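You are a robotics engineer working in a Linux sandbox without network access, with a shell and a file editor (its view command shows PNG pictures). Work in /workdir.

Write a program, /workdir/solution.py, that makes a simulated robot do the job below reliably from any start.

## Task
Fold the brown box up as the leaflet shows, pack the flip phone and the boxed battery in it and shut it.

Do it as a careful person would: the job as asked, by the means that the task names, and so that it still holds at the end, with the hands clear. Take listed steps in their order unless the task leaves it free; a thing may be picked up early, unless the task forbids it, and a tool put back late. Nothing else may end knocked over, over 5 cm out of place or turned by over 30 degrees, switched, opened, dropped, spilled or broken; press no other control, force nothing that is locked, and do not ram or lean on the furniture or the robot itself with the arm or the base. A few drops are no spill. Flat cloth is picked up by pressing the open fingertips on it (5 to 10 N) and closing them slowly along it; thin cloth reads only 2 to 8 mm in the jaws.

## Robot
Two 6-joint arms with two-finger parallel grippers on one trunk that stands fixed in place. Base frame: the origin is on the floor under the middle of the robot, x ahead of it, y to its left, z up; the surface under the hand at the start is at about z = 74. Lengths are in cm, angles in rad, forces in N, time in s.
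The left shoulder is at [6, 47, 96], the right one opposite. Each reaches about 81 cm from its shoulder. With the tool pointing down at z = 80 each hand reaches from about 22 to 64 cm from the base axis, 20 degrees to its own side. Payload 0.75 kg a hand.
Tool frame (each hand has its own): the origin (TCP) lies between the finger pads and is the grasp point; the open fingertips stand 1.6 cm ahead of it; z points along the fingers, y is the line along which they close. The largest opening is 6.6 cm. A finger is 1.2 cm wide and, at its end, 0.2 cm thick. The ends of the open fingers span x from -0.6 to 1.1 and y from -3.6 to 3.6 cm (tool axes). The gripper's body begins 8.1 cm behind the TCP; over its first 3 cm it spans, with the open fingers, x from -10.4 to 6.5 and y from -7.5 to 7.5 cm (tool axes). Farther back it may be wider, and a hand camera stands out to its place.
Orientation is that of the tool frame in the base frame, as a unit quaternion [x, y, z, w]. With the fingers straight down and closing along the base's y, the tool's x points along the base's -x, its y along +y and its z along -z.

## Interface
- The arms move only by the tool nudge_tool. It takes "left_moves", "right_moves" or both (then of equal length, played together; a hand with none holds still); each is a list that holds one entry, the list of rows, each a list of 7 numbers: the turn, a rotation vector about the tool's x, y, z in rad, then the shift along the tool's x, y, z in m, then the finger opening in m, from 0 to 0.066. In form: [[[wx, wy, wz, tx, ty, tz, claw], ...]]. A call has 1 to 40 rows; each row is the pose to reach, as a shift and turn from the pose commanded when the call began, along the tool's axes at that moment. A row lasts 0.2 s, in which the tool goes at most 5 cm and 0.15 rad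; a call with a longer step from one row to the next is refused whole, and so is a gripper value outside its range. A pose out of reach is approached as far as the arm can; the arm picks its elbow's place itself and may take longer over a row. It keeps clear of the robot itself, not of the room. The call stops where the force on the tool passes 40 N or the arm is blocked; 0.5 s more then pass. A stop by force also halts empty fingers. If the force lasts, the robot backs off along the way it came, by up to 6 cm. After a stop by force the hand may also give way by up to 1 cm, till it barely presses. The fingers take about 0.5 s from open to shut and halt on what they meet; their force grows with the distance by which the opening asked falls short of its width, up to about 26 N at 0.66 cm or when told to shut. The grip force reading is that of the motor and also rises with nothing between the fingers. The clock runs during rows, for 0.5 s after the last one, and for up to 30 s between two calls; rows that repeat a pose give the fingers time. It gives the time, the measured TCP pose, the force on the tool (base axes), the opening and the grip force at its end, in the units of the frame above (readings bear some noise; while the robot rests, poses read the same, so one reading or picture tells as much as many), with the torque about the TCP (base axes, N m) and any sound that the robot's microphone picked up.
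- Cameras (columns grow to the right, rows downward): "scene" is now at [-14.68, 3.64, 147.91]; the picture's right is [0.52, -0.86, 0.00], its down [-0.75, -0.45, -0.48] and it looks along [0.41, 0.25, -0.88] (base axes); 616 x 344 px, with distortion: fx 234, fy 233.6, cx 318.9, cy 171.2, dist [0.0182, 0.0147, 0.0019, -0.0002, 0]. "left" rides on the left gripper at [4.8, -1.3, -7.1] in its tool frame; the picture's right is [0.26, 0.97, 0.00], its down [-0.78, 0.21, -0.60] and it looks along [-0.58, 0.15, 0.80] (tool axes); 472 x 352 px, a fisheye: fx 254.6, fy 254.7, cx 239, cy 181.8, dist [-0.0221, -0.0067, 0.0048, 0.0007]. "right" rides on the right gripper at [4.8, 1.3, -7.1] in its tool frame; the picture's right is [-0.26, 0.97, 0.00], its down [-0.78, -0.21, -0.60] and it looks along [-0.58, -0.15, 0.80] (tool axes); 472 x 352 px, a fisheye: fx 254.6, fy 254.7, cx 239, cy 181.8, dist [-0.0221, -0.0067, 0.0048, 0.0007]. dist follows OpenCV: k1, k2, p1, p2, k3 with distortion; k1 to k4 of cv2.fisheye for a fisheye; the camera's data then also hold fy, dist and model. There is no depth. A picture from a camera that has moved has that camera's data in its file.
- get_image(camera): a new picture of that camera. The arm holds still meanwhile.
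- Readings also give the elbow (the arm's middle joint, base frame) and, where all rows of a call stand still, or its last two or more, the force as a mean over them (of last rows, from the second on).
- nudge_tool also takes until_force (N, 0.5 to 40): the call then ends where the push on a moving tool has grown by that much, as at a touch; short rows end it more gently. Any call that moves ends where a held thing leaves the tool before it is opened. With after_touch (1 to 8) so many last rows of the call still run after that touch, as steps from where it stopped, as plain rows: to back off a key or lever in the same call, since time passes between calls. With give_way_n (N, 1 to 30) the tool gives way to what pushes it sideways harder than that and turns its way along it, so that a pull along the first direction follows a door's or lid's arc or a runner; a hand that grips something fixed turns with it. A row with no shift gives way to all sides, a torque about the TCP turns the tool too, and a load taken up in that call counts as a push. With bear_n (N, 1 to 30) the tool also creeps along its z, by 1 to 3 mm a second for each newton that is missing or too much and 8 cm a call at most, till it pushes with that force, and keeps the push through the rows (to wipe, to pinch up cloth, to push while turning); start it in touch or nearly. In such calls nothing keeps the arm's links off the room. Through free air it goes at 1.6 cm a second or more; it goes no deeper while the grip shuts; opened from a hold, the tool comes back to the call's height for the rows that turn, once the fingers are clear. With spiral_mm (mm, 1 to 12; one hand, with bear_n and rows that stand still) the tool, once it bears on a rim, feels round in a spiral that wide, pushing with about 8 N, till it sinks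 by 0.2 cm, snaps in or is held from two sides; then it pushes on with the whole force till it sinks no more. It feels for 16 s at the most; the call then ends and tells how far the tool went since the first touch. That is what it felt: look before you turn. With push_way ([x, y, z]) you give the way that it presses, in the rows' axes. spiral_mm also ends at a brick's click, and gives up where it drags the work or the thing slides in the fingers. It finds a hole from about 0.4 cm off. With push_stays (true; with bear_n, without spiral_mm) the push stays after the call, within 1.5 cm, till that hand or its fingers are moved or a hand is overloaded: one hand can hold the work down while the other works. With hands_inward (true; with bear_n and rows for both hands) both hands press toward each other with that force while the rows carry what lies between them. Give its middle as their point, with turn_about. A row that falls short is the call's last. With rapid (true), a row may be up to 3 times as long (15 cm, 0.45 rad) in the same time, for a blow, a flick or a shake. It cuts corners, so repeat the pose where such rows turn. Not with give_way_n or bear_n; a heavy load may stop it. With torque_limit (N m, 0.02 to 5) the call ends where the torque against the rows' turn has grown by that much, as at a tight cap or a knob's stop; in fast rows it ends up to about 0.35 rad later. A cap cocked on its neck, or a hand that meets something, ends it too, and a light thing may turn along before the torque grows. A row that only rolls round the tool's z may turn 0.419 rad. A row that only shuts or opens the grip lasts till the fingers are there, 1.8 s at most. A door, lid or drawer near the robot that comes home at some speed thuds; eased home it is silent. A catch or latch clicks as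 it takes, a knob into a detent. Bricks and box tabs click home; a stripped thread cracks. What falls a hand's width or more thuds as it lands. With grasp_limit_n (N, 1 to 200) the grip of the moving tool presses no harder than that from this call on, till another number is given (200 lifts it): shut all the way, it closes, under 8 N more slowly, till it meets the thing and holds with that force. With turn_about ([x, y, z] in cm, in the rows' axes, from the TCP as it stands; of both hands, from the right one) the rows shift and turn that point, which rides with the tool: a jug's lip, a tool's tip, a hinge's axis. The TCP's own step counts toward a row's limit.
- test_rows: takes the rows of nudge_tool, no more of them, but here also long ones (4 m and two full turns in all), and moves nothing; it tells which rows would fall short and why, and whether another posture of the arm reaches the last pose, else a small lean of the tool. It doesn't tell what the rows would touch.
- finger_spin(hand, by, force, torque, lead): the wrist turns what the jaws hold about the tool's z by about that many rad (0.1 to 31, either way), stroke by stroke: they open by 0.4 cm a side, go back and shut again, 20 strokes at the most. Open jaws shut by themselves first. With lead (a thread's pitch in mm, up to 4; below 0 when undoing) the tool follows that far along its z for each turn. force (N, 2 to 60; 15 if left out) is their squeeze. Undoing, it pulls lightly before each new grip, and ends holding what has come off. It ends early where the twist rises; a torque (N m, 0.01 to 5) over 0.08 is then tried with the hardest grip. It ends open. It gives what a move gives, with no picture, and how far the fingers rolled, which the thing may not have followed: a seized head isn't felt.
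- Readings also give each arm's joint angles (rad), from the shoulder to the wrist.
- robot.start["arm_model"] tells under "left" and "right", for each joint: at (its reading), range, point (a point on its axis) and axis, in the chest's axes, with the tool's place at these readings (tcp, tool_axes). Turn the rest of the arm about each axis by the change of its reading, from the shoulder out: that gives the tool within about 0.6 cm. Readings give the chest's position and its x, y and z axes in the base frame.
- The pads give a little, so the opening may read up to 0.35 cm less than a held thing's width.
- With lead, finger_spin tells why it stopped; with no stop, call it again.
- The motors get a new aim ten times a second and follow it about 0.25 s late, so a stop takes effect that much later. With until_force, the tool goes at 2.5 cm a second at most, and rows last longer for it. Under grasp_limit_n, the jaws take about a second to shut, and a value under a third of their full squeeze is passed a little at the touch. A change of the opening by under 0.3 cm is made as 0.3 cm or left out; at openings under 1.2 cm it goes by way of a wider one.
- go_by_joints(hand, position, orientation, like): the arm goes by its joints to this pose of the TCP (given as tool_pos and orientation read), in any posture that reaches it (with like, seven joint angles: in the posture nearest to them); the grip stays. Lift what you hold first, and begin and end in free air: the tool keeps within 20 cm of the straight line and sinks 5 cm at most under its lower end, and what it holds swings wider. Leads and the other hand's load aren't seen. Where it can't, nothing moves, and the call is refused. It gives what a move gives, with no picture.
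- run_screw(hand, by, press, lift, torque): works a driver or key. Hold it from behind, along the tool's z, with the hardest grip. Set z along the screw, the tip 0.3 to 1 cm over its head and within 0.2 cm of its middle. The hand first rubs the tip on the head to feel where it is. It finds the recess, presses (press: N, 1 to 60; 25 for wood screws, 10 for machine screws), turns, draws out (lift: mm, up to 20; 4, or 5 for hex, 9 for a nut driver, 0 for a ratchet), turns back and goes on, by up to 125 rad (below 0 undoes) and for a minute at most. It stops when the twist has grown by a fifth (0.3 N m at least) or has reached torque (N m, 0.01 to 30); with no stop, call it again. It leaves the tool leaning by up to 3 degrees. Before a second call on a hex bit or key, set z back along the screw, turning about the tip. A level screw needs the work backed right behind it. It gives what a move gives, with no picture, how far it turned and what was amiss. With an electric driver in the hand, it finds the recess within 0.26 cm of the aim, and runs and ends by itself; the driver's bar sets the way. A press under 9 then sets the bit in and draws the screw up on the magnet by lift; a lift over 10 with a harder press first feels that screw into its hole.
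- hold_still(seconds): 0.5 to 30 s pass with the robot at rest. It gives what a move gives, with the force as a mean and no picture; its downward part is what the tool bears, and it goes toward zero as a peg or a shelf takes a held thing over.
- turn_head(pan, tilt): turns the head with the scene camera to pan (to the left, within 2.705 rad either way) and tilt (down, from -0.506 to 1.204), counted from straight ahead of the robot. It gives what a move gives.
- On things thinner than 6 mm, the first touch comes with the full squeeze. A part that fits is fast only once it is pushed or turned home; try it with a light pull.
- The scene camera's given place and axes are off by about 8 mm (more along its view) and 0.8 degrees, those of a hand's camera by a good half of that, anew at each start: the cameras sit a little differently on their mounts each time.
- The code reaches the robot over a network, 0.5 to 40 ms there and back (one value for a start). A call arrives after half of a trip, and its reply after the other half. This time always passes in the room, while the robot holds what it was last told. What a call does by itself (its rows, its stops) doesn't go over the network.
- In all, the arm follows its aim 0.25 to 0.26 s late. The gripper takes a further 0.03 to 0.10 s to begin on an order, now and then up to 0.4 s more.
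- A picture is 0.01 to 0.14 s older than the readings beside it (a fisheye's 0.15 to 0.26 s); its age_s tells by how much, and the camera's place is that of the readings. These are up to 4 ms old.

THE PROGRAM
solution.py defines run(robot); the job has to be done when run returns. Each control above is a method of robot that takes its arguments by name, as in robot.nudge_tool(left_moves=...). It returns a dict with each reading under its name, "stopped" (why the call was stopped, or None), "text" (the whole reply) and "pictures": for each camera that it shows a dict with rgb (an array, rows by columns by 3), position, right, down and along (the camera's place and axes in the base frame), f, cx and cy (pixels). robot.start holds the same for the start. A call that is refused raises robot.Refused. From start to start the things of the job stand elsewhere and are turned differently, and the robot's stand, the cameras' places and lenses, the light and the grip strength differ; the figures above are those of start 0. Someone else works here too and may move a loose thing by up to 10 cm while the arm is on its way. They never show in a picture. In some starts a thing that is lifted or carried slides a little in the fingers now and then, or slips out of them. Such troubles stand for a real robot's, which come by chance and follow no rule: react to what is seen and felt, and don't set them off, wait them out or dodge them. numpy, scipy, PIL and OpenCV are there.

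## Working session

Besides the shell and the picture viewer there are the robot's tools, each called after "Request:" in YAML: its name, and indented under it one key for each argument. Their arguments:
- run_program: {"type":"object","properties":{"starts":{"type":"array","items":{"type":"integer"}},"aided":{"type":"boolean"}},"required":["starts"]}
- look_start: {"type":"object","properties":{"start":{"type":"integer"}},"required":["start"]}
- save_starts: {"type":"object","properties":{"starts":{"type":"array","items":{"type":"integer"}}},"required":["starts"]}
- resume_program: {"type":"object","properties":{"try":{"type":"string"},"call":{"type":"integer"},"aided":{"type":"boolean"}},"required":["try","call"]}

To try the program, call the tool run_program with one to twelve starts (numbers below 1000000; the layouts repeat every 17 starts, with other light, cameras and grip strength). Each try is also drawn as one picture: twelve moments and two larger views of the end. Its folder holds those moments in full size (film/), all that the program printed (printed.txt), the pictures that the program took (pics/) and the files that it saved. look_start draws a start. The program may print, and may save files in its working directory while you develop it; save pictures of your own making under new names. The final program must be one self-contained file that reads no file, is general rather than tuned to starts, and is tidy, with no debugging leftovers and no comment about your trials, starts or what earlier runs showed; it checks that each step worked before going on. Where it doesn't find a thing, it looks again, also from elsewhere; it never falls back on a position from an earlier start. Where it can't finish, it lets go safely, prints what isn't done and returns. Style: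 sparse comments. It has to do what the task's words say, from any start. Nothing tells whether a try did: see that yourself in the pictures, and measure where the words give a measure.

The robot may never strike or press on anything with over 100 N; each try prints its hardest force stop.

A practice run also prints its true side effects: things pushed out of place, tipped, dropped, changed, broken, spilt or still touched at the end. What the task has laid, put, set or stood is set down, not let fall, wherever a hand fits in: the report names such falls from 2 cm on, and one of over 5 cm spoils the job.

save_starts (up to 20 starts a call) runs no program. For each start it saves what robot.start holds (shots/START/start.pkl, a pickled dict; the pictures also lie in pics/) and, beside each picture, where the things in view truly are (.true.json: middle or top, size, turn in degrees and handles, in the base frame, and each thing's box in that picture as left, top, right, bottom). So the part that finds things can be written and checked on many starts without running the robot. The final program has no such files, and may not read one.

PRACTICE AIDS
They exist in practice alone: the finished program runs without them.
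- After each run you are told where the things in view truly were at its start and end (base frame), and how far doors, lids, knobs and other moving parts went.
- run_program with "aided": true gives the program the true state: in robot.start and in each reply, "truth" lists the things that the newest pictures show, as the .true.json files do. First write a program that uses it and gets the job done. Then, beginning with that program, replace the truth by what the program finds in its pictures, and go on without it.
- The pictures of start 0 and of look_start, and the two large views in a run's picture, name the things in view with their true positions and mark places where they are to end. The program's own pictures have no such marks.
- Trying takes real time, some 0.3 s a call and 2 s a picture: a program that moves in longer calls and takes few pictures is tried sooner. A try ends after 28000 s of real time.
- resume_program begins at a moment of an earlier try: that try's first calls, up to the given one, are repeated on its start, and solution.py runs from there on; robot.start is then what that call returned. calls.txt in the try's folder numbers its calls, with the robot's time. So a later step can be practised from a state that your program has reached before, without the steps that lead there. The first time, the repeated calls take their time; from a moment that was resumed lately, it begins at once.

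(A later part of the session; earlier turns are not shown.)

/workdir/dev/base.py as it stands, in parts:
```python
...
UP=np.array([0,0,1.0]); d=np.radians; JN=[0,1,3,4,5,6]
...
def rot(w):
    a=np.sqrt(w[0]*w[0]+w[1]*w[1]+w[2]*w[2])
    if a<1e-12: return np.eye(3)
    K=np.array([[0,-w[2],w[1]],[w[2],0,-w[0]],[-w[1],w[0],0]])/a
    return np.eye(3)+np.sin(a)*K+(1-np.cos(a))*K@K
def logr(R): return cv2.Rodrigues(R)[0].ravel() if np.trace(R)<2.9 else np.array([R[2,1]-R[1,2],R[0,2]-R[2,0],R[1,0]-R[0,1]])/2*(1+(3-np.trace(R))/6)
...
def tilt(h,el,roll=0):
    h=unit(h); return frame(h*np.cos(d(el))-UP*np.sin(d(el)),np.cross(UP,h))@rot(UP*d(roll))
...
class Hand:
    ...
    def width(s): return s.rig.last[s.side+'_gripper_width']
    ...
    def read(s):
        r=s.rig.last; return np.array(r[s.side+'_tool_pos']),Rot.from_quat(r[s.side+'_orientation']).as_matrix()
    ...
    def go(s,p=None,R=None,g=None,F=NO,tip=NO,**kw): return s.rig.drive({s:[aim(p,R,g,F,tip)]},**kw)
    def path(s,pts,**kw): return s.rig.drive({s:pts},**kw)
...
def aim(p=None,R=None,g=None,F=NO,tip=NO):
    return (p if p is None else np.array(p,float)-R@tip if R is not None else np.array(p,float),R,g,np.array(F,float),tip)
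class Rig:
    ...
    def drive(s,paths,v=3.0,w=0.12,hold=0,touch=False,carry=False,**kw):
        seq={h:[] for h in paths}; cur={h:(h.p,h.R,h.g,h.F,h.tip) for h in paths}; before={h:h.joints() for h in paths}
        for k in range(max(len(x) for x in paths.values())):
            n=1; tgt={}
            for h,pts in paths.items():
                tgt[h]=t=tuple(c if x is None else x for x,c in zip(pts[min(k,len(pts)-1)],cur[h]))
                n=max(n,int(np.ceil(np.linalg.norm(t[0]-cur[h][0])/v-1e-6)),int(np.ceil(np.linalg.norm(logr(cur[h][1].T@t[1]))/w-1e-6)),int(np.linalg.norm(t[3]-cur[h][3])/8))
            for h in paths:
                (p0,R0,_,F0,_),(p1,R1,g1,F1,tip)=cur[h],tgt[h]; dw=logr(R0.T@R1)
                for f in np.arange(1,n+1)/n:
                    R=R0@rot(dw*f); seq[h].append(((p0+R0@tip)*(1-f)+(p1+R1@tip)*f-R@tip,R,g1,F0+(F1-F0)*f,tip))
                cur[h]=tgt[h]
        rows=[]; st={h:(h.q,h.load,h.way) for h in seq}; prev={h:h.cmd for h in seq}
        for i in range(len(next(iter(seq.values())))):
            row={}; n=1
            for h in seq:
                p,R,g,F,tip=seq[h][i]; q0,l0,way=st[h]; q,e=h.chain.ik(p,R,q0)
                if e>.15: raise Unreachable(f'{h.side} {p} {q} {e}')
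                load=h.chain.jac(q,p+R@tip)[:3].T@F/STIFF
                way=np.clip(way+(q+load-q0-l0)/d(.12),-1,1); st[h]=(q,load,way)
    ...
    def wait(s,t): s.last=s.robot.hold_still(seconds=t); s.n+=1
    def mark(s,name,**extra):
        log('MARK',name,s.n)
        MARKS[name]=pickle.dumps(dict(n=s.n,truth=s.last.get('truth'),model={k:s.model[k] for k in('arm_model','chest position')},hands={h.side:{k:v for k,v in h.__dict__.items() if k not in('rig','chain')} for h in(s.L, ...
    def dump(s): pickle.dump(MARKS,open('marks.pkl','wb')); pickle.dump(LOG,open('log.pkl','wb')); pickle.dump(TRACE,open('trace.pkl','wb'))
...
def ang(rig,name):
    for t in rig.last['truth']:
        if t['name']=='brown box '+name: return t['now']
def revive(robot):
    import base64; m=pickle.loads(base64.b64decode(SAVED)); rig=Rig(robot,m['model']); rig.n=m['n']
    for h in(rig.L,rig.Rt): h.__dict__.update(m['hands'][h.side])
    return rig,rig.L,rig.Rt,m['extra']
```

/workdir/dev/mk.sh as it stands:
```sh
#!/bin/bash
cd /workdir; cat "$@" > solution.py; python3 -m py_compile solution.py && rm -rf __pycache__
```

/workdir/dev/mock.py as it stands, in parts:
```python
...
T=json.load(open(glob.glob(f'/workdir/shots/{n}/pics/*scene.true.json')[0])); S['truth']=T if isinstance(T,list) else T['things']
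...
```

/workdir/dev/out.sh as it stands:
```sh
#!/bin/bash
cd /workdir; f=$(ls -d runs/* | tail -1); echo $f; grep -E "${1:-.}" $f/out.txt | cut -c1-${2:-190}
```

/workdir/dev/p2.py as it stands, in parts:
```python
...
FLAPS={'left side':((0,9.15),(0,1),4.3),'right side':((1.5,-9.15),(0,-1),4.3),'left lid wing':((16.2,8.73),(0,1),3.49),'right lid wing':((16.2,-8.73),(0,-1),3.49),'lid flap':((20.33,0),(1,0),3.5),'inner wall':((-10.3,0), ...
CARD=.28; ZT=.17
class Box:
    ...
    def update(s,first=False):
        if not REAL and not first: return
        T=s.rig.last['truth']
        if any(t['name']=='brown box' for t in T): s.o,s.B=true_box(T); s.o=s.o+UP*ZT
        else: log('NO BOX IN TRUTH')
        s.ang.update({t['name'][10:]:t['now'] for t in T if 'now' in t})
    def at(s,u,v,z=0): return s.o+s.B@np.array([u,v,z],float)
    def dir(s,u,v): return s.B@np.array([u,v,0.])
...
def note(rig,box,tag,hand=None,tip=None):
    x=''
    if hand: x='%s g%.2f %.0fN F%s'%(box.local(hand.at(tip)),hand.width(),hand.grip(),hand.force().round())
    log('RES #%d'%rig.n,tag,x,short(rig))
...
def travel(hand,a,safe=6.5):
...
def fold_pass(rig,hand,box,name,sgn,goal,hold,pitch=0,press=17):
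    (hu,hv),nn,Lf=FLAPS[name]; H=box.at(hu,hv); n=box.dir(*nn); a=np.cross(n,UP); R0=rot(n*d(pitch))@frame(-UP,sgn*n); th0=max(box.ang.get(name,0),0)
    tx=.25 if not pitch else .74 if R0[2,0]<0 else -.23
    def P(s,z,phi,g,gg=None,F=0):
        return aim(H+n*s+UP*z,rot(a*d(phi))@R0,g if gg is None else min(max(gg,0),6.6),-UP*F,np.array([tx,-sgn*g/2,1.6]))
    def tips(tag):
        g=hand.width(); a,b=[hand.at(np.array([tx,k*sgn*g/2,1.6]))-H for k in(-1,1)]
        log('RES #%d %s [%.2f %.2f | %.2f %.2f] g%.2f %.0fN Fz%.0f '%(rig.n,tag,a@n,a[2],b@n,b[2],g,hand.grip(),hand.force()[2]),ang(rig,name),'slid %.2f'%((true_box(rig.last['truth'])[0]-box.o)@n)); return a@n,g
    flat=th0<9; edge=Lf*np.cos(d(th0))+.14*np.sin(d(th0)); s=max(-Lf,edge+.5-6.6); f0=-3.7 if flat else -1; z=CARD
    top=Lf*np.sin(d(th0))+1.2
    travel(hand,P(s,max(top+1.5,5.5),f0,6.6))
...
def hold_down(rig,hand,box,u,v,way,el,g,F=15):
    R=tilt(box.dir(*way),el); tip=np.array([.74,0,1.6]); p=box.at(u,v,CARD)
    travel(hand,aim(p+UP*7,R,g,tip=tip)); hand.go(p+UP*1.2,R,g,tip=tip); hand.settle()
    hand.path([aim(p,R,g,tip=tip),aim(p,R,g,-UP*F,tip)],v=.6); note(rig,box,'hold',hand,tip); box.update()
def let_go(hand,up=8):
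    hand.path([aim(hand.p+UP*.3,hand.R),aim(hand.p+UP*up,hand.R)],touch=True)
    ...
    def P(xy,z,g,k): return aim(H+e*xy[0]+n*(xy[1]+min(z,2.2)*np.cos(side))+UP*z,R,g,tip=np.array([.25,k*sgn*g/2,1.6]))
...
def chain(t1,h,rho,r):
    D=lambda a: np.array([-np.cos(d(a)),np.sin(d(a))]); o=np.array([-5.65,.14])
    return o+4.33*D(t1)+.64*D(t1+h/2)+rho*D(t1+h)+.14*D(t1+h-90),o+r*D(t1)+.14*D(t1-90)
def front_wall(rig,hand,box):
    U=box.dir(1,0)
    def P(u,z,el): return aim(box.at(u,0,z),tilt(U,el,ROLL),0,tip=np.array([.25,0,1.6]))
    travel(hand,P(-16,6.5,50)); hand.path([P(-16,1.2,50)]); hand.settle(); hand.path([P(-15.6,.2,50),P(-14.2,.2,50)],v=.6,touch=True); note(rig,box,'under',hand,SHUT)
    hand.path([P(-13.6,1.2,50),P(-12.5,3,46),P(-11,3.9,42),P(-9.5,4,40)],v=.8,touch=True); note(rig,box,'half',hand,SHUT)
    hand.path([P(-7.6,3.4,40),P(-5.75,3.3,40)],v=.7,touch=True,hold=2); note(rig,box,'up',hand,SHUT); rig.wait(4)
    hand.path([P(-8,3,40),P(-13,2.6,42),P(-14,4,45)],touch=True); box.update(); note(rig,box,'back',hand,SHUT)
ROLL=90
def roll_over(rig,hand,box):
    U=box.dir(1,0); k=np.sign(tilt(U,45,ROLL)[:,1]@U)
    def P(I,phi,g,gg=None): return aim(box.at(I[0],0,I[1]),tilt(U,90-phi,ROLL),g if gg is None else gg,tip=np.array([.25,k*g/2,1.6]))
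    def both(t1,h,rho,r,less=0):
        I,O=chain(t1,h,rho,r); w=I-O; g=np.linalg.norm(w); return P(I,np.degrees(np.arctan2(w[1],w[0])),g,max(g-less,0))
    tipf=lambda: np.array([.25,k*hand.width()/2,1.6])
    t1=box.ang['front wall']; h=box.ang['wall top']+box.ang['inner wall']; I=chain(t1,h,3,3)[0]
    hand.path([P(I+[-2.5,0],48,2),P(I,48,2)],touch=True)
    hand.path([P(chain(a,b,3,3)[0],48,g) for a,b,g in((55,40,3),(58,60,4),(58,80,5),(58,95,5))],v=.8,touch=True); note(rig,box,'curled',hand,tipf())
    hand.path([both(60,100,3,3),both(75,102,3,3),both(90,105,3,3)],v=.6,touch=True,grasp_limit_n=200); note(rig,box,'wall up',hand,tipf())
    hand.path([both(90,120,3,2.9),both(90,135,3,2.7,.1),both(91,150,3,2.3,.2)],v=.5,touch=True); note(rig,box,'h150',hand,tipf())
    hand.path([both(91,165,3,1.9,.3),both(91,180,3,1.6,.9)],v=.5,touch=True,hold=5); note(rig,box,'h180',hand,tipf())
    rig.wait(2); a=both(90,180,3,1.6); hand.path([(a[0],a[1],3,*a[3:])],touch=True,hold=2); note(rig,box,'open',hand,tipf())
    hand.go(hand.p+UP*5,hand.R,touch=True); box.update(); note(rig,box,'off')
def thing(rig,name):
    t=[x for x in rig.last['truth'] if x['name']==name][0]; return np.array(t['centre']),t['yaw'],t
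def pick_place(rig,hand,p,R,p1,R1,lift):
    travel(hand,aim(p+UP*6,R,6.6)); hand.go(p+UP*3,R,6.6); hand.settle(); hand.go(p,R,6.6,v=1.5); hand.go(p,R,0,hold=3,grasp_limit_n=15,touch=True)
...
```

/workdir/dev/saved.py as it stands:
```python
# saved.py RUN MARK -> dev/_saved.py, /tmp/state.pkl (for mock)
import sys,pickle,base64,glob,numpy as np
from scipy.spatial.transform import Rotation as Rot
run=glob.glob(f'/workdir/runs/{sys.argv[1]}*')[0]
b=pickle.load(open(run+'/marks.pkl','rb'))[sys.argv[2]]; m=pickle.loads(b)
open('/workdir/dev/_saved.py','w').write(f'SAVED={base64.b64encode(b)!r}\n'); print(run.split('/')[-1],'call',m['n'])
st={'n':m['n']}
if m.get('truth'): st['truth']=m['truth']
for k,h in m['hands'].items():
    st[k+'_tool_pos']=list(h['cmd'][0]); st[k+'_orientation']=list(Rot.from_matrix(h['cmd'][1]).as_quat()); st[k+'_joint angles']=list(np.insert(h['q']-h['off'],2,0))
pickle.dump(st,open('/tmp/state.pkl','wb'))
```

```bash
cd /workdir && dev/out.sh 'RES|!|MARK' 170
```

```text
runs/021_start2
RES #107 left front ear down [-9.15 11.62  1.23] g4.49 0N F[0. 1. 3.] [38.0 3.2 74.10 y85 t0] lfe=-14 ls=86 lbe=-14 rs=83
RES #108 arc40 [-8.57  7.35  1.21] g4.49 1N F[-6. -6.  4.] [38.0 3.2 74.10 y85 t0] lfe=34 ls=90 lbe=-14 rs=83
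RES #109 arc105 [-4.97  5.1   1.16] g4.49 0N F[-5. -9.  2.] [38.0 3.2 74.20 y85 t0] lfe=108 ls=91 lbe=-14 rs=83
RES #110 up  [38.0 3.2 74.10 y85 t0] lfe=54 lbe=-14 ls=86 rs=83
RES #113 arc100 [-5.41  5.64  2.07] g4.73 0N F[-4. -8.  2.] [38.0 3.2 74.10 y85 t0] lfe=98 ls=86 lbe=-14 rs=83
RES #114 clamped [-2.4   7.33  2.05] g1.97 1N F[-4. -9.  3.] [38.0 3.2 74.20 y85 t0] lfe=154 ls=90 lbe=-14 rs=83
RES #116 off  [38.0 3.3 74.10 y85 t0] lfe=89 ls=84 lbe=-14 rs=83
RES #118 right front ear down [ -9.45 -10.75   1.31] g4.52 0N F[1. 1. 3.] [38.0 3.3 74.10 y85 t0] rs=83 lbe=-14 ls=84
RES #119 arc40 [-8.97 -7.36  0.88] g4.52 0N F[ 8.  5. -4.] [38.0 3.3 74.20 y85 t0] rfe=32 rs=85 lbe=-14 lfe=89
RES #120 arc105 [-5.06 -5.5   1.35] g4.52 0N F[ -7. -10.   2.] [38.0 3.3 74.20 y85 t1] rfe=102 rs=82 lfe=89 lbe=-14
RES #121 up  [38.0 3.3 74.10 y85 t0] rfe=50 lbe=-14 rs=81 lfe=89
RES #124 arc100 [-5.49 -5.9   1.94] g4.76 0N F[-10.  -9.   1.] [38.0 3.3 74.10 y85 t0] rfe=94 rs=81 lbe=-14 ls=84
RES #125 clamped [-2.54 -7.79  1.91] g1.90 1N F[-10. -12.   2.] [38.0 3.3 74.10 y85 t0] rfe=154 rs=83 lbe=-14 ls=84
RES #127 off  [38.0 3.3 74.10 y85 t0] rfe=90 rs=81 lbe=-14 ls=84
MARK ears1 127
RES #132 hold [-8.49  0.28  0.24] g6.56 0N F[-1.  3. 18.] [38.0 3.3 74.20 y85 t0] lfe=89 rfe=90 ls=84 rs=81 lbe=-14
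RES #136 left back ear down [ 8.37 11.51  1.77] g4.49 0N F[ 1. -1.  4.] [38.0 3.3 74.20 y85 t0] lbe=-14 lfe=89 rfe=90 ls=84 rs=81
RES #137 arc40 [7.99 7.91 1.62] g4.49 1N F[-7.  6.  2.] [38.0 3.3 74.20 y85 t0] lbe=32 lfe=89 rfe=90 ls=92 rs=81
RES #138 arc105 [5.26 6.01 1.58] g4.49 1N F[-6.  8.  3.] [38.0 3.3 74.20 y85 t0] lbe=112 lfe=89 rfe=90 ls=88 rs=81
RES #139 up  [38.0 3.3 74.20 y85 t0] lbe=56 lfe=89 rfe=90 ls=83 rs=81
RES #142 arc100 [5.6  6.01 1.97] g4.45 0N F[-3.  7.  2.] [38.0 3.3 74.20 y85 t0] lbe=100 ls=85 lfe=89 rfe=90 rs=81
RES #143 clamped [2.89 7.47 1.96] g1.80 0N F[-5.  8.  2.] [38.0 3.2 74.20 y85 t0] lbe=155 ls=89 lfe=89 rfe=90 rs=81
RES #145 off  [38.0 3.2 74.20 y85 t0] lbe=90 lfe=89 rfe=90 ls=83 rs=81
RES #148 right back ear down [  8.44 -10.76   1.62] g4.59 0N F[ 2. -2.  3.] [38.0 3.2 74.20 y85 t0] lfe=89 rfe=90 rs=81 ls=83 lbe=90
RES #149 arc40 [ 8.38 -7.98  1.24] g4.62 1N F[11. -6. -6.] [38.0 3.2 74.20 y85 t0] rbe=32 lfe=89 rfe=90 rs=86 ls=83 lbe=90
RES #150 arc105 [ 5.19 -6.2   1.5 ] g4.59 0N F[-8.  8.  2.] [38.0 3.2 74.20 y85 t0] rbe=109 lfe=89 rfe=90 rs=82 lbe=90 ls=83
RES #151 up  [38.0 3.2 74.20 y85 t0] rbe=54 lfe=89 rfe=90 rs=82 ls=83 lbe=90
RES #154 arc100 [ 5.45 -6.14  2.  ] g4.45 0N F[-9.  8.  2.] [38.0 3.2 74.20 y85 t0] rbe=102 rs=82 lfe=89 rfe=90 ls=83 lbe=90
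RES #155 clamped [ 2.82 -7.91  2.04] g1.70 0N F[-10.  10.   1.] [38.0 3.2 74.20 y85 t0] rbe=158 rs=85 lfe=89 rfe=90 ls=83 lbe=90
RES #157 off  [38.0 3.2 74.20 y85 t0] rbe=92 lfe=89 rfe=90 rs=81 ls=83 lbe=90
MARK ears2 159
```

```bash
cd /workdir
python3 - <<'E'
s=open('dev/p2.py').read()
s=s.replace("th0=max(box.ang.get(name,0),0)\n","th0=max(box.ang.get(name,0),0)+(box.ang['wall top'] if name=='inner wall' else 0)\n")
open('dev/p2.py','w').write(s)
E
cat > dev/e16.py <<'E'
def run(robot):
    rig,L,Rr,ex=revive(robot); box=Box(rig,ex['ang'])
    try:
        for k in range(3):
            fold_pass(rig,Rr,box,'inner wall',-1,0,0); note(rig,box,'hem')
            if not REAL or box.ang['wall top']+box.ang['inner wall']>8: break
        travel(Rr,aim(box.at(-16,0,7),tilt(box.dir(1,0),50,ROLL),0,tip=SHUT))
        hold_down(rig,L,box,1.5,0,(-1,0),55,2.5,18); rig.mark('hold3',ang=box.ang)
        front_wall(rig,Rr,box); rig.mark('front',ang=box.ang)
        if not REAL: box.ang.update({'front wall':50,'wall top':10,'inner wall':10})
        roll_over(rig,Rr,box); rig.mark('rolled',ang=box.ang)
    finally: rig.dump()
E
python3 dev/saved.py 021 ears2 && dev/mk.sh dev/base.py dev/_saved.py dev/p2.py dev/e16.py && python3 dev/mock.py 2 /tmp/state.pkl
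```

```text
021_start2 call 159
call 165 ['right'] {'reach': 1.7} ['fold_pass:216', 'path:65']
call 166 ['right'] {'reach': 1.9} ['fold_pass:231', 'path:65']Traceback (most recent call last):
  File "/workdir/dev/mock.py", line 44, in <module>
    G['run'](Robot()); print('mock ok')
    ~~~~~~~~^^^^^^^^^
  File "/workdir/solution.py", line 319, in run
    travel(Rr,aim(box.at(-16,0,7),tilt(box.dir(1,0),50,ROLL),0,tip=SHUT))
                                                                   ^^^^
NameError: name 'SHUT' is not defined
```

```bash
cd /workdir && sed -i 's/^CARD=.28; ZT=.17/CARD=.28; ZT=.17; SHUT=np.array([.25,0,1.6])/' dev/p2.py && dev/mk.sh dev/base.py dev/_saved.py dev/p2.py dev/e16.py && python3 dev/mock.py 2 /tmp/state.pkl
```

```text
call 165 ['right'] {'reach': 1.7} ['fold_pass:216', 'path:65']
call 166 ['right'] {'reach': 1.9} ['fold_pass:231', 'path:65']
call 181 ['right'] {'hands': 0.3} ['roll_over:302', 'path:65']
call 182 ['right'] {'hands': 0.3, 'reach': 2.0} ['roll_over:303', 'path:65']Traceback (most recent call last):
  File "/workdir/dev/mock.py", line 44, in <module>
    G['run'](Robot()); print('mock ok')
    ~~~~~~~~^^^^^^^^^
  File "/workdir/solution.py", line 323, in run
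    roll_over(rig,Rr,box); rig.mark('rolled',ang=box.ang)
    ~~~~~~~~~^^^^^^^^^^^^
  File "/workdir/solution.py", line 304, in roll_over
    hand.path([both(91,165,3,1.9,.3),both(91,180,3,1.6,.9)],v=.5,touch=True,hold=5); note(rig,box,'h180',hand,tipf())
    ~~~~~~~~~^^^^^^^^^^^^^^^^^^^^^^^^^^^^^^^^^^^^^^^^^^^^^^^^^^^^^^^^^^^^^^^^^^^^^^
  File "/workdir/solution.py", line 65, in path
    def path(s,pts,**kw): return s.rig.drive({s:pts},**kw)
                                 ~~~~~~~~~~~^^^^^^^^^^^^^^
  File "/workdir/solution.py", line 97, in drive
    if e>.15: raise Unreachable(f'{h.side} {p} {q} {e}')
              ^^^^^^^^^^^^^^^^^^^^^^^^^^^^^^^^^^^^^^^^^^
<run_path>.Unreachable: right [37.83 -1.63 77.3 ] [ 1.01  1.19  0.36 -0.14  1.77  1.09] 5.885895414450603
```

```bash
cd /workdir && python3 - <<'E'
s=open('dev/p2.py').read()
a=s.index("    hand.path([both(90,120,3,2.9)"); b=s.index("def thing(")
s=s[:a]+'''    let_go(rig.L,3); rig.L.go(rig.L.p+U*9+UP*4,rig.L.R); note(rig,box,'left off',hand,tipf())
    def low_(h,phi,less):
        I=chain(90,h,3,3)[0]; g=(I[0]+5.79)/np.cos(d(phi)); return P(I,phi,g,max(g-less,0))
    hand.path([low_(120,14,0),low_(135,4,.1),low_(150,0,.2)],v=.5,touch=True); note(rig,box,'h150',hand,tipf())
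    hand.path([low_(165,-2,.3),low_(180,-3,.9)],v=.5,touch=True,hold=5); note(rig,box,'h180',hand,tipf())
    rig.wait(2); a=low_(180,-3,0); hand.path([(a[0],a[1],3,*a[3:])],touch=True,hold=2); note(rig,box,'open',hand,tipf())
    hand.go(hand.p+UP*5,hand.R,touch=True); box.update(); note(rig,box,'off')
'''+s[b:]
open('dev/p2.py','w').write(s)
E
sed -i 's/hold_down(rig,L,box,1.5,0,(-1,0),55,2.5,18)/hold_down(rig,L,box,2.2,0,(-1,0),48,2.0,18)/' dev/e16.py; dev/mk.sh dev/base.py dev/_saved.py dev/p2.py dev/e16.py && python3 dev/mock.py 2 /tmp/state.pkl
```

```text
call 165 ['right'] {'reach': 1.7} ['fold_pass:216', 'path:65']
call 166 ['right'] {'reach': 1.9} ['fold_pass:231', 'path:65']
call 181 ['right'] {'hands': 0.7} ['roll_over:302', 'path:65']
call 182 ['left'] {'hands': 0.5} ['roll_over:303', 'let_go:258']
mock ok
```

Request:
resume_program:
  try: "021_start2"
  call: 159
  aided: true

```text
start 2: the program ran to its end; ended at 383 s after 41 calls; force stops 0; side effects: return box inner is still touched; picture: runs/022_start2/film.png
truly, at the start (base frame, cm): brown box middle [34.9, 9.5, 74.1], turned -78.0 degrees; flip phone middle [29.2, 36.7, 74.9], turned -63.0 degrees; brown box inside top [35.1, 9.5, 74.3], turned -78.0 degrees; boxed battery middle [47.9, -9.3, 74.8], turned 177.0 degrees; brown box right side middle [37.3, -1.6, 74.1], turned to 0.0 degrees (shut 90.0, open 0.0); brown box right front ear middle [29.5, -3.3, 74.1], turned to -0.0 degrees (shut 90.0, open 0.0); brown box right back ear middle [44.9, 0.1, 74.1], turned to 0.0 degrees (shut 90.0, open 0.0); brown box front wall middle [27.2, 7.8, 74.1], turned to -0.0 degrees (shut 90.0, open 0.0); brown box wall top middle [24.8, 7.3, 74.1], turned to -0.0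 degrees (shut 90.0, open 0.0); brown box left lid wing middle [47.7, 22.8, 74.1], turned to 0.0 degrees (shut 90.0, open 0.0); brown box inner wall middle [22.4, 6.7, 74.1], turned to -0.0 degrees (shut 90.0, open 0.0); brown box left back ear middle [40.1, 22.2, 74.1], turned to 0.0 degrees (shut 90.0, open 0.0); brown box back wall middle [42.5, 11.1, 74.1], turned to -0.0 degrees (shut 90.0, open 0.0); brown box right lid wing middle [52.1, 2.7, 74.1], turned to 0.0 degrees (shut 90.0, open 0.0); brown box left side middle [32.5, 20.5, 74.1], turned to 0.0 degrees (shut 90.0, open 0.0); brown box lid middle [49.7, 12.7, 74.1], turned to -0.0 degrees (shut 90.0, open 0.0)
truly, at the end (base frame, cm): brown box middle [37.4, 6.3, 74.1], turned -4.0 degrees; flip phone middle [27.8, 38.0, 74.9], turned -68.0 degrees; brown box inside top [37.4, 6.5, 74.3], turned -4.0 degrees; boxed battery middle [50.7, -13.1, 74.8], turned -180.0 degrees; brown box inner wall middle [37.0, 0.9, 80.7], turned to 16.9 degrees (shut 90.0, open 0.0); brown box wall top middle [36.9, -0.4, 78.6], turned to 32.8 degrees (shut 90.0, open 0.0); brown box front wall middle [36.9, 0.1, 76.2], turned to 74.4 degrees (shut 90.0, open 0.0); brown box right front ear middle [44.5, 0.8, 77.2], turned to 98.3 degrees (shut 90.0, open 0.0); brown box back wall middle [38.0, 14.1, 74.1], turned to 0.0 degrees (shut 90.0, open 0.0); brown box left front ear middle [29.6, 2.0, 77.1], turned to 98.4 degrees (shut 90.0, open 0.0); brown box right back ear middle [45.5, 11.0, 77.1], turned to 91.1 degrees (shut 90.0, open 0.0); brown box lid middle [38.5, 21.4, 74.1], turned to -0.0 degrees (shut 90.0, open 0.0); brown box left back ear middle [30.1, 12.2, 77.0], turned to 89.6 degrees (shut 90.0, open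 0.0); brown box right side middle [47.4, 5.6, 76.1], turned to 65.9 degrees (shut 90.0, open 0.0); brown box left side middle [27.5, 7.1, 76.2], turned to 68.6 degrees (shut 90.0, open 0.0); brown box right lid wing middle [48.8, 20.9, 74.1], turned to 0.1 degrees (shut 90.0, open 0.0)
truly, parts that move: brown box right side turns from 90 (shut) to 0 (open) degrees: 0 at the start, 0 to 85.6 on the way, 65.9 at the end; brown box right front ear turns from 90 (shut) to 0 (open) degrees: -0 at the start, -0.4 to 162.1 on the way, 98.3 at the end; brown box right back ear turns from 90 (shut) to 0 (open) degrees: 0 at the start, -0.4 to 158.2 on the way, 91.1 at the end; brown box front wall turns from 90 (shut) to 0 (open) degrees: -0 at the start, -0.2 to 115.1 on the way, 74.4 at the end; brown box wall top turns from 90 (shut) to 0 (open) degrees: -0 at the start, -0.1 to 65.6 on the way, 32.8 at the end; brown box left lid wing turns from 90 (shut) to 0 (open) degrees: 0 at the start, 0 to 0.2 on the way, 0.2 at the end; brown box inner wall turns from 90 (shut) to 0 (open) degrees: -0 at the start, -0 to 33.2 on the way, 16.9 at the end; brown box left back ear turns from 90 (shut) to 0 (open) degrees: 0 at the start, -13.9 to 155.7 on the way, 89.6 at the end
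```

```bash
cd /workdir && dev/out.sh 'RES|!|MARK' 190
```

```text
runs/022_start2
RES #165 down [-1.43 0.09 | 5.05 -0.19] g6.49 0N Fz18  0.1 slid 0.00
RES #166 closed [-0.97 0.03 | 4.53 -0.16] g5.51 13N Fz20  0.1 slid 0.20
RES #167 lifted [-0.89 0.24 | 3.28 2.53] g4.76 10N Fz25  22.4 slid -0.12
RES #168 off [-0.83 4.97 | 5.77 5.03] g6.60 0N Fz-2  5.4 slid -0.31
RES #168 hem  [38.1 3.5 74.20 y85 t0] iw=5 rfe=89 lfe=89 ls=83 rs=81 rbe=92
RES #173 down [-1.62 0.17 | 4.80 -0.16] g6.43 0N Fz13  5.4 slid 0.00
RES #174 closed [-0.88 0.06 | 4.59 -0.13] g5.47 14N Fz20  5.9 slid 0.31
RES #175 lifted [-0.58 0.23 | 3.39 2.34] g4.49 10N Fz22  28.2 slid -0.11
RES #176 off [-0.60 5.14 | 6.00 5.18] g6.60 0N Fz-3  8.9 slid -0.17
RES #176 hem  [37.8 3.7 74.20 y85 t0] iw=9 rfe=89 lfe=89 rs=81 ls=83 rbe=91
RES #183 hold [2.21 0.01 0.4 ] g1.94 0N F[-2. -4. 26.] [37.8 3.7 74.10 y85 t0] lbe=90 rbe=91 iw=9 ls=83 rs=81 lfe=89 rfe=89
MARK hold3 183
RES #186 under [-14.44  -0.     0.11] g0.00 26N F[-6. -7.  4.] [37.8 3.7 74.10 y85 t0] iw=9 lbe=90 rbe=91 ls=83 rs=81 lfe=89 rfe=89
RES #187 half [-10.22  -0.59   3.76] g0.00 26N F[-4. -8.  5.] [37.9 3.9 74.10 y85 t0] iw=26 wt=8 fw=32 lbe=90 rbe=91 rfe=89 ls=83 rs=81 lfe=89
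RES #188 up [-5.65 -0.62  4.1 ] g0.00 26N F[-6. -9. 10.] [37.9 4.0 74.10 y86 t0] iw=16 fw=86 rfe=89 lbe=90 rbe=91 lfe=89 ls=83 rs=81
RES #190 back [-14.25   0.52   3.87] g0.00 26N F[ 4.  3. -5.] [37.9 4.0 74.10 y86 t0] iw=16 lbe=90 rbe=91 fw=48 ls=83 rs=81 lfe=89 rfe=89
MARK front 190
RES #192 curled [-5.41 -0.35  5.87] g4.96 0N F[-5. -7.  5.] [37.9 4.0 74.10 y86 t0] wt=2 iw=18 fw=89 lbe=90 rfe=89 rbe=91 lfe=89 ls=83 rs=81
RES #193 wall up [-2.46 -0.82  4.76] g3.84 0N F[ -6. -12.   6.] [38.0 4.0 74.10 y86 t0] wt=34 iw=31 fw=107 lbe=90 rbe=91 rfe=152 ls=68 lfe=152 rs=67
RES #195 left off [-2.22 -0.81  4.83] g3.88 0N F[-4. -8.  6.] [38.0 4.2 74.10 y86 t0] wt=31 iw=30 fw=108 rfe=147 lfe=147 lbe=90 rs=64 rbe=91 ls=64
RES #196 h150 [-2.28 -0.9   4.39] g2.24 2N F[-3. -3. 14.] [37.9 3.9 74.10 y86 t0] wt=41 iw=33 fw=110 rfe=155 lfe=155 rs=63 lbe=90 rbe=91 ls=63
RES #197 h180 [-3.54 -0.87  4.53] g0.00 26N F[-3. -3. 17.] [37.9 3.7 74.10 y86 t0] wt=43 iw=23 fw=110 rfe=148 lfe=148 rs=61 lbe=90 rbe=91 ls=61
RES #199 open [-2.46 -0.85  3.88] g3.06 2N F[-1. -1. 16.] [38.0 4.3 74.10 y86 t0] wt=66 fw=115 iw=20 rfe=162 rs=56 lfe=162 lbe=90 rbe=91 ls=56
RES #200 off  [37.4 6.3 74.10 y86 t0] iw=17 wt=33 fw=74 rfe=98 lfe=98 rbe=91 lbe=90 rs=66 ls=69
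MARK rolled 200
```

```bash
cd /workdir
python3 - <<'E'
s=open('dev/p2.py').read()
a=s.index("def roll_over("); b=s.index("def thing(")
s=s[:a]+'''def roll_over(rig,hand,box):
    U=box.dir(1,0); k=np.sign(tilt(U,45,ROLL)[:,1]@U); rho=3.2
    def P(I,phi,g,gg=None,F=(0,0)): return aim(box.at(I[0],0,I[1]),tilt(U,90-phi,ROLL),g if gg is None else gg,U*F[0]-UP*F[1],np.array([.25,k*g/2,1.6]))
    def both(h,phi,less,F):
        I=chain(88,h,rho,3)[0]; g=(I[0]+5.9)/np.cos(d(phi)); return P(I,phi,g,max(g-less,0),F)
    tipf=lambda: np.array([.25,k*hand.width()/2,1.6])
    t1=box.ang['front wall']; h=box.ang['wall top']+box.ang['inner wall']; I=chain(t1,h,rho,3)[0]
    hand.path([P(I+[-2.5,0],48,2),P(I,48,2)],touch=True)
    hand.path([P(chain(a,b,rho,3)[0],48,g,F=F) for a,b,g,F in((68,25,3,(2,0)),(78,40,4.5,(3,1.5)),(84,60,6.2,(2.5,3.5)))],v=.7,touch=True); note(rig,box,'h60',hand,tipf())
    hand.path([P(chain(86,80,rho,3)[0],38,5.6,F=(1.5,5)),both(100,27,0,(0,6))],v=.6,touch=True,grasp_limit_n=200); note(rig,box,'h100',hand,tipf())
    Lh=rig.L; Lh.path([aim(Lh.p+UP*.4,Lh.R),aim(Lh.p+U*3+UP*3.5,Lh.R),aim(Lh.p+U*10+UP*8,Lh.R)],touch=True); note(rig,box,'left off',hand,tipf())
    hand.path([both(120,14,0,(0,6))],v=.5); note(rig,box,'h120',hand,tipf())
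    hand.path([both(135,5,.1,(0,6)),both(150,0,.2,(0,6))],v=.5); note(rig,box,'h150',hand,tipf())
    hand.path([both(165,-2,.3,(0,5)),both(180,-3,.9,(0,4))],v=.5,hold=5); note(rig,box,'h180',hand,tipf())
    rig.wait(2); a=both(180,-3,0,(0,0)); hand.path([(a[0],a[1],3,*a[3:])],touch=True,hold=2); note(rig,box,'open',hand,tipf())
    hand.go(hand.p+UP*5,hand.R,touch=True); box.update(); note(rig,box,'off')
'''+s[b:]
open('dev/p2.py','w').write(s)
E
cat > dev/e16.py <<'E'
def run(robot):
    rig,L,Rr,ex=revive(robot); box=Box(rig,ex['ang'])
    try:
        roll_over(rig,Rr,box); rig.mark('rolled',ang=box.ang)
    finally: rig.dump()
E
python3 dev/saved.py 022 front && dev/mk.sh dev/base.py dev/_saved.py dev/p2.py dev/e16.py && python3 dev/mock.py 2 /tmp/state.pkl
```

```text
022_start2 call 190
call 193 ['right'] {'hands': 1.7} ['roll_over:302', 'path:65']
call 194 ['left'] {'hands': 1.8} ['roll_over:303', 'path:65']
mock ok
```

Request:
resume_program:
  try: "022_start2"
  call: 190
  aided: true

```text
start 2: the program ran to its end; ended at 383 s after 10 calls; force stops 0; side effects: return box inner is still touched; picture: runs/023_start2/film.png
truly, at the start (base frame, cm): brown box middle [34.9, 9.5, 74.1], turned -78.0 degrees; flip phone middle [29.2, 36.7, 74.9], turned -63.0 degrees; brown box inside top [35.1, 9.5, 74.3], turned -78.0 degrees; boxed battery middle [47.9, -9.3, 74.8], turned 177.0 degrees; brown box right side middle [37.3, -1.6, 74.1], turned to 0.0 degrees (shut 90.0, open 0.0); brown box right front ear middle [29.5, -3.3, 74.1], turned to -0.0 degrees (shut 90.0, open 0.0); brown box right back ear middle [44.9, 0.1, 74.1], turned to 0.0 degrees (shut 90.0, open 0.0); brown box front wall middle [27.2, 7.8, 74.1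], turned to -0.0 degrees (shut 90.0, open 0.0); brown box wall top middle [24.8, 7.3, 74.1], turned to -0.0 degrees (shut 90.0, open 0.0); brown box left lid wing middle [47.7, 22.8, 74.1], turned to 0.0 degrees (shut 90.0, open 0.0); brown box inner wall middle [22.4, 6.7, 74.1], turned to -0.0 degrees (shut 90.0, open 0.0); brown box left back ear middle [40.1, 22.2, 74.1], turned to 0.0 degrees (shut 90.0, open 0.0); brown box back wall middle [42.5, 11.1, 74.1], turned to -0.0 degrees (shut 90.0, open 0.0); brown box right lid wing middle [52.1, 2.7, 74.1], turned to 0.0 degrees (shut 90.0, open 0.0); brown box left side middle [32.5, 20.5, 74.1], turned to 0.0 degrees (shut 90.0, open 0.0); brown box lid middle [49.7, 12.7, 74.1], turned to -0.0 degrees (shut 90.0, open 0.0)
truly, at the end (base frame, cm): brown box middle [38.0, 7.0, 74.3], turned -4.0 degrees; flip phone middle [27.8, 38.0, 74.9], turned -68.0 degrees; brown box inside top [38.0, 7.2, 74.4], turned -4.0 degrees; boxed battery middle [50.7, -13.1, 74.8], turned -180.0 degrees; brown box inner wall middle [37.4, -2.3, 80.4], turned to 16.7 degrees (shut 90.0, open 0.0); brown box wall top middle [37.4, -1.5, 78.2], turned to 1.6 degrees (shut 90.0, open 0.0); brown box front wall middle [37.5, 0.0, 76.2], turned to 51.7 degrees (shut 90.0, open 0.0); brown box right front ear middle [44.4, 1.2, 77.0], turned to 88.8 degrees (shut 90.0, open 0.0); brown box left front ear middle [30.9, 2.1, 76.9], turned to 88.7 degrees (shut 90.0, open 0.0); brown box back wall middle [38.6, 14.8, 74.2], turned to 1.0 degrees (shut 90.0, open 0.0); brown box left back ear middle [31.4, 12.8, 76.6], turned to 89.6 degrees (shut 90.0, open 0.0); brown box right back ear middle [45.4, 11.8, 76.7], turned to 91.1 degrees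 (shut 90.0, open 0.0); brown box lid middle [39.1, 22.1, 74.2], turned to 0.4 degrees (shut 90.0, open 0.0); brown box right side middle [47.5, 6.4, 76.4], turned to 81.1 degrees (shut 90.0, open 0.0); brown box left side middle [28.6, 7.7, 76.5], turned to 83.2 degrees (shut 90.0, open 0.0); brown box left lid wing middle [28.9, 23.0, 74.2], turned to 0.2 degrees (shut 90.0, open 0.0)
truly, parts that move: brown box right side turns from 90 (shut) to 0 (open) degrees: 0 at the start, 0 to 81.1 on the way, 81.1 at the end; brown box right front ear turns from 90 (shut) to 0 (open) degrees: -0 at the start, -0 to 89.5 on the way, 88.8 at the end; brown box right back ear turns from 90 (shut) to 0 (open) degrees: 0 at the start, 0 to 91.7 on the way, 91.1 at the end; brown box front wall turns from 90 (shut) to 0 (open) degrees: -0 at the start, -0.2 to 87.3 on the way, 51.7 at the end; brown box wall top turns from 90 (shut) to 0 (open) degrees: -0 at the start, -0 to 14.2 on the way, 1.6 at the end; brown box left lid wing turns from 90 (shut) to 0 (open) degrees: 0 at the start, 0 to 0.2 on the way, 0.2 at the end; brown box inner wall turns from 90 (shut) to 0 (open) degrees: -0 at the start, -0 to 28.2 on the way, 16.7 at the end; brown box left back ear turns from 90 (shut) to 0 (open) degrees: 0 at the start, 0 to 90.1 on the way, 89.6 at the end
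```

```bash
cd /workdir && dev/out.sh 'RES|!|MARK' 190
```

```text
runs/023_start2
RES #192 h60 [-3.18  0.87  6.37] g6.22 0N F[-4. -5.  4.] [37.9 4.0 74.10 y86 t0] iw=16 fw=49 lfe=89 lbe=90 rbe=91 rfe=89 ls=83 rs=81
RES #193 h100 [-3.05  0.33  3.14] g4.22 0N F[-6. -8.  3.] [37.9 4.0 74.10 y86 t0] fw=57 iw=16 lfe=89 rfe=89 lbe=90 rbe=91 ls=83 rs=81
RES #194 left off [-3.07  0.26  3.11] g4.22 1N F[-5. -7.  3.] [38.0 4.5 74.20 y86 t0] fw=52 iw=16 lfe=89 rfe=89 ls=83 rs=81 lbe=90 rbe=91
RES #195 h120 [-3.2   0.07  2.27] g3.64 0N F[-6. -8.  2.] [38.0 5.8 74.20 y86 t0] fw=50 iw=16 rfe=89 lfe=89 lbe=90 rbe=91 rs=81 ls=83
RES #196 h150 [-3.63 -0.22  1.53] g2.31 1N F[-3. -4.  3.] [38.2 6.7 74.10 y86 t0] wt=2 fw=57 iw=19 rfe=89 lfe=89 lbe=90 rbe=91 rs=81 ls=83
RES #197 h180 [-4.58 -0.16  1.76] g0.41 6N F[-2. -1.  8.] [38.0 5.0 74.10 y86 t0] fw=83 wt=3 iw=17 rfe=89 lfe=89 rs=81 ls=83 lbe=90 rbe=91
RES #199 open [-3.73  0.01  1.27] g3.03 0N F[-3. -3. -1.] [38.0 6.3 74.20 y86 t1] wt=2 fw=56 iw=17 rfe=89 lfe=89 lbe=90 rbe=91 rs=81 ls=83
RES #200 off  [38.0 7.0 74.30 y86 t1] iw=17 wt=2 fw=52 rfe=89 lfe=89 lbe=90 rbe=91 rs=81 ls=83
MARK rolled 200
```

```bash
cd /workdir && python3 - <<'E'
s=open('dev/base.py').read()
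old=s[s.index("                (p0,R0,_,F0,_)"):s.index("                cur[h]=tgt[h]")]
new='''                (p0,R0,g0,F0,t0),(p1,R1,g1,F1,t1)=cur[h],tgt[h]; dw=logr(R0.T@R1)
                for f in np.arange(1,n+1)/n:
                    R=R0@rot(dw*f); tip=t0+(t1-t0)*f; g=g0+(g1-g0)*f
                    seq[h].append(((p0+R0@t0)*(1-f)+(p1+R1@t1)*f-R@tip,R,g if g>1.3 else g1 if g1<1.3 else 1.3,F0+(F1-F0)*f,tip))
'''
s=s.replace(old,new)
open('dev/base.py','w').write(s)
s=open('dev/p2.py').read()
s=s.replace("""    hand.path([P(I+[-2.5,0],48,2),P(I,48,2)],touch=True)
    hand.path([P(chain(a,b,rho,3)[0],48,g,F=F) for a,b,g,F in((68,25,3,(2,0)),(78,40,4.5,(3,1.5)),(84,60,6.2,(2.5,3.5)))],v=.7,touch=True); note(rig,box,'h60',hand,tipf())
""","""    hand.path([P(I+[-2.5,-.3],48,4),P(I+[0,-.3],48,4)],touch=True); note(rig,box,'at %s'%I,hand,tipf())
    for a,b,g,F in((68,22,4,(2,0)),(78,32,5,(3,1)),(84,45,6,(3,2.5)),(86,60,6.2,(2.5,3.5))):
        I=chain(a,b,rho,3)[0]; hand.path([P(I,48,g,F=F)],v=.7,touch=True); note(rig,box,'h%d %s'%(b,I),hand,tipf())
""").replace("rho=3.2","rho=3.0")
open('dev/p2.py','w').write(s)
E
dev/mk.sh dev/base.py dev/_saved.py dev/p2.py dev/e16.py && python3 dev/mock.py 2 /tmp/state.pkl
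```

```text
call 196 ['right'] {'hands': 1.8} ['roll_over:304', 'path:65']
call 197 ['left'] {'hands': 1.8} ['roll_over:305', 'path:65']
mock ok
```

Request:
resume_program:
  try: "022_start2"
  call: 190
  aided: true

```text
start 2: the program ran to its end; ended at 385 s after 13 calls; force stops 0; side effects: return box front is still touched; return box inner is still touched; picture: runs/024_start2/film.png
truly, at the start (base frame, cm): brown box middle [34.9, 9.5, 74.1], turned -78.0 degrees; flip phone middle [29.2, 36.7, 74.9], turned -63.0 degrees; brown box inside top [35.1, 9.5, 74.3], turned -78.0 degrees; boxed battery middle [47.9, -9.3, 74.8], turned 177.0 degrees; brown box right side middle [37.3, -1.6, 74.1], turned to 0.0 degrees (shut 90.0, open 0.0); brown box right front ear middle [29.5, -3.3, 74.1], turned to -0.0 degrees (shut 90.0, open 0.0); brown box right back ear middle [44.9, 0.1, 74.1], turned to 0.0 degrees (shut 90.0, open 0.0); brown box front wall middle [27.2, 7.8, 74.1], turned to -0.0 degrees (shut 90.0, open 0.0); brown box wall top middle [24.8, 7.3, 74.1], turned to -0.0 degrees (shut 90.0, open 0.0); brown box left lid wing middle [47.7, 22.8, 74.1], turned to 0.0 degrees (shut 90.0, open 0.0); brown box inner wall middle [22.4, 6.7, 74.1], turned to -0.0 degrees (shut 90.0, open 0.0); brown box left back ear middle [40.1, 22.2, 74.1], turned to 0.0 degrees (shut 90.0, open 0.0); brown box back wall middle [42.5, 11.1, 74.1], turned to -0.0 degrees (shut 90.0, open 0.0); brown box right lid wing middle [52.1, 2.7, 74.1], turned to 0.0 degrees (shut 90.0, open 0.0); brown box left side middle [32.5, 20.5, 74.1], turned to 0.0 degrees (shut 90.0, open 0.0); brown box lid middle [49.7, 12.7, 74.1], turned to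 -0.0 degrees (shut 90.0, open 0.0)
truly, at the end (base frame, cm): brown box middle [37.8, 2.5, 76.8], turned -4.0 degrees; flip phone middle [27.8, 38.0, 74.9], turned -68.0 degrees; brown box inside top [37.8, 2.7, 76.9], turned -4.0 degrees; boxed battery middle [50.7, -13.1, 74.8], turned -180.0 degrees; brown box inner wall middle [37.6, -0.9, 80.9], turned to 96.1 degrees (shut 90.0, open 0.0); brown box wall top middle [37.5, -2.5, 82.2], turned to 38.9 degrees (shut 90.0, open 0.0); brown box front wall middle [37.4, -2.9, 79.9], turned to 84.6 degrees (shut 90.0, open 0.0); brown box right front ear middle [44.0, -2.9, 79.9], turned to 89.0 degrees (shut 90.0, open 0.0); brown box left front ear middle [30.9, -2.0, 79.9], turned to 89.0 degrees (shut 90.0, open 0.0); brown box lid middle [38.8, 17.5, 74.9], turned to 1.8 degrees (shut 90.0, open 0.0); brown box back wall middle [38.3, 10.2, 75.7], turned to 2.0 degrees (shut 90.0, open 0.0); brown box right side middle [47.1, 2.2, 78.9], turned to 87.1 degrees (shut 90.0, open 0.0); brown box left side middle [28.6, 3.5, 78.9], turned to 87.1 degrees (shut 90.0, open 0.0); brown box left back ear middle [31.4, 8.6, 78.2], turned to 89.7 degrees (shut 90.0, open 0.0); brown box right back ear middle [45.0, 7.6, 78.2], turned to 91.2 degrees (shut 90.0, open 0.0); brown box lid flap middle [39.3, 24.3, 74.3], turned to -0.0 degrees (shut 90.0, open 0.0)
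truly, parts that move: brown box right side turns from 90 (shut) to 0 (open) degrees: 0 at the start, 0 to 87.4 on the way, 87.1 at the end; brown box right front ear turns from 90 (shut) to 0 (open) degrees: -0 at the start, -0 to 97.4 on the way, 89 at the end; brown box right back ear turns from 90 (shut) to 0 (open) degrees: 0 at the start, 0 to 91.4 on the way, 91.2 at the end; brown box front wall turns from 90 (shut) to 0 (open) degrees: -0 at the start, -0 to 91.5 on the way, 84.6 at the end; brown box wall top turns from 90 (shut) to 0 (open) degrees: -0 at the start, -0 to 58.2 on the way, 38.9 at the end; brown box left lid wing turns from 90 (shut) to 0 (open) degrees: 0 at the start, 0 to 0.2 on the way, 0.2 at the end; brown box inner wall turns from 90 (shut) to 0 (open) degrees: -0 at the start, -0 to 121 on the way, 96.1 at the end; brown box left back ear turns from 90 (shut) to 0 (open) degrees: 0 at the start, 0 to 89.9 on the way, 89.7 at the end
```

```bash
cd /workdir && dev/out.sh 'RES|!|MARK' 190
```

```text
runs/024_start2
RES #191 at [-10.31   6.54] [-10.29   0.15   6.33] g4.01 0N F[-5. -5.  3.] [37.9 4.0 74.10 y86 t0] iw=16 lbe=90 fw=49 rbe=91 ls=83 rs=81 lfe=89 rfe=89
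RES #192 h22 [-7.53  7.78] [-7.22  0.45  7.71] g3.98 0N F[-0. -3. -4.] [37.9 4.0 74.10 y86 t0] iw=17 wt=2 fw=72 lbe=90 rbe=91 lfe=89 ls=83 rfe=89 rs=81
RES #193 h32 [-5.61  7.88] [-5.15  0.71  7.96] g4.96 0N F[-6. -8.  3.] [37.9 4.0 74.10 y86 t0] iw=19 wt=4 fw=85 lbe=90 rbe=91 lfe=89 rfe=89 ls=83 rs=81
RES #194 h45 [-4.14  7.48] [-3.7   0.68  7.47] g5.98 0N F[-6. -7.  6.] [37.9 4.0 74.10 y86 t0] wt=8 iw=27 fw=91 lbe=90 lfe=91 rbe=91 rfe=91 ls=83 rs=81
RES #195 h60 [-3.26  6.83] [-2.82  0.69  6.85] g6.32 1N F[-5. -6.  8.] [37.9 4.0 74.10 y86 t0] wt=13 iw=37 fw=91 lbe=90 lfe=100 rbe=91 rfe=97 ls=83 rs=81
RES #196 h100 [-2.45  0.44  4.51] g4.01 1N F[-7. -7. 11.] [38.0 4.0 74.10 y86 t0] wt=46 iw=49 fw=92 lfe=100 lbe=90 rfe=97 rbe=91 ls=83 rs=81
RES #197 left off [-2.48  0.43  4.34] g4.01 1N F[-5. -7.  9.] [38.0 4.0 74.10 y86 t0] wt=46 iw=52 fw=91 lfe=98 rfe=97 ls=83 rs=82 lbe=90 rbe=91
RES #198 h120 [-2.48  0.16  3.62] g3.50 1N F[-6. -5.  9.] [38.0 3.9 74.10 y86 t0] wt=44 iw=70 fw=91 lfe=95 rfe=95 ls=83 rs=83 lbe=90 rbe=91
RES #199 h150 [-3.14 -0.07  3.  ] g2.35 14N F[-7. -8. 14.] [38.0 4.1 74.10 y86 t0] wt=40 iw=97 fw=91 rfe=93 lfe=93 rs=84 ls=84 lbe=90 rbe=91
RES #200 h180 [-4.13 -0.1   2.9 ] g1.36 30N F[ -8. -11.  17.] [38.1 4.1 74.10 y86 t0] wt=45 iw=115 fw=91 rfe=91 lfe=91 rs=86 ls=86 lbe=90 rbe=91
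RES #202 open [-3.38 -0.18  2.01] g3.03 2N F[-2. -1.  0.] [38.1 3.5 74.20 y87 t0] iw=102 wt=41 fw=87 rfe=89 lfe=89 rs=87 ls=87 rbe=91 lbe=90
RES #203 off  [37.8 2.5 76.80 y86 t9] iw=96 wt=39 fw=85 rfe=89 lfe=89 l=2 bw=2 rs=87 ls=87 lbe=90 rbe=91
MARK rolled 203
```

```bash
cd /workdir
python3 - <<'E'
s=open('dev/p2.py').read()
a=s.index("    Lh=rig.L; Lh.path"); b=s.index("def thing(")
s=s[:a]+'''    Lh=rig.L; Lh.path([aim(Lh.p+UP*.4,Lh.R),aim(Lh.p+U*3+UP*3.5,Lh.R),aim(Lh.p+U*10+UP*8,Lh.R)],touch=True); note(rig,box,'left off',hand,tipf()); rig.mark('h100',ang=box.ang,o=box.o,B=box.B)
    tuck(rig,hand,box)
def tuck(rig,hand,box):
    U=box.dir(1,0); k=np.sign(tilt(U,45,ROLL)[:,1]@U); tipf=lambda: np.array([.25,k*hand.width()/2,1.6])
    def Q(u,z,phi,F,less=0):
        g=(u+5.9)/np.cos(d(phi)); return aim(box.at(u,0,z),tilt(U,90-phi,ROLL),max(g-less,0),-UP*F,np.array([.25,k*g/2,1.6]))
    for a in((-3.2,4.75,25,8),(-3.7,4.6,22,12),(-3.6,4.3,20,17),(-3.0,3.9,16,14),(-2.6,3.1,10,12),(-2.7,2.2,4,12),(-3.3,1.5,0,12,.1),(-4.1,1.2,-1,12,.3),(-4.87,.9,-2,12,1.1)):
        hand.path([Q(*a)],v=.4,hold=1); note(rig,box,str(a),hand,tipf())
    rig.wait(2); hand.path([Q(-4.87,.9,-2,26,1.1)],hold=3); note(rig,box,'push',hand,tipf())
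    a=Q(-4.87,1.2,-2,0); hand.path([(a[0],a[1],0,*a[3:]),(a[0],a[1],2.5,*a[3:])],touch=True,hold=2); note(rig,box,'open',hand,tipf())
    if box.ang and ang(rig,'inner wall')+ang(rig,'wall top')>170: hand.go(hand.p+UP*5,hand.R,touch=True); box.update(); note(rig,box,'off')
'''+s[b:]
open('dev/p2.py','w').write(s)
E
dev/mk.sh dev/base.py dev/_saved.py dev/p2.py dev/e16.py && python3 dev/mock.py 2 /tmp/state.pkl
```

```text
call 196 ['right'] {'hands': 1.8} ['roll_over:304', 'path:65']
call 197 ['left'] {'hands': 1.8} ['roll_over:305', 'path:65']
mock ok
```

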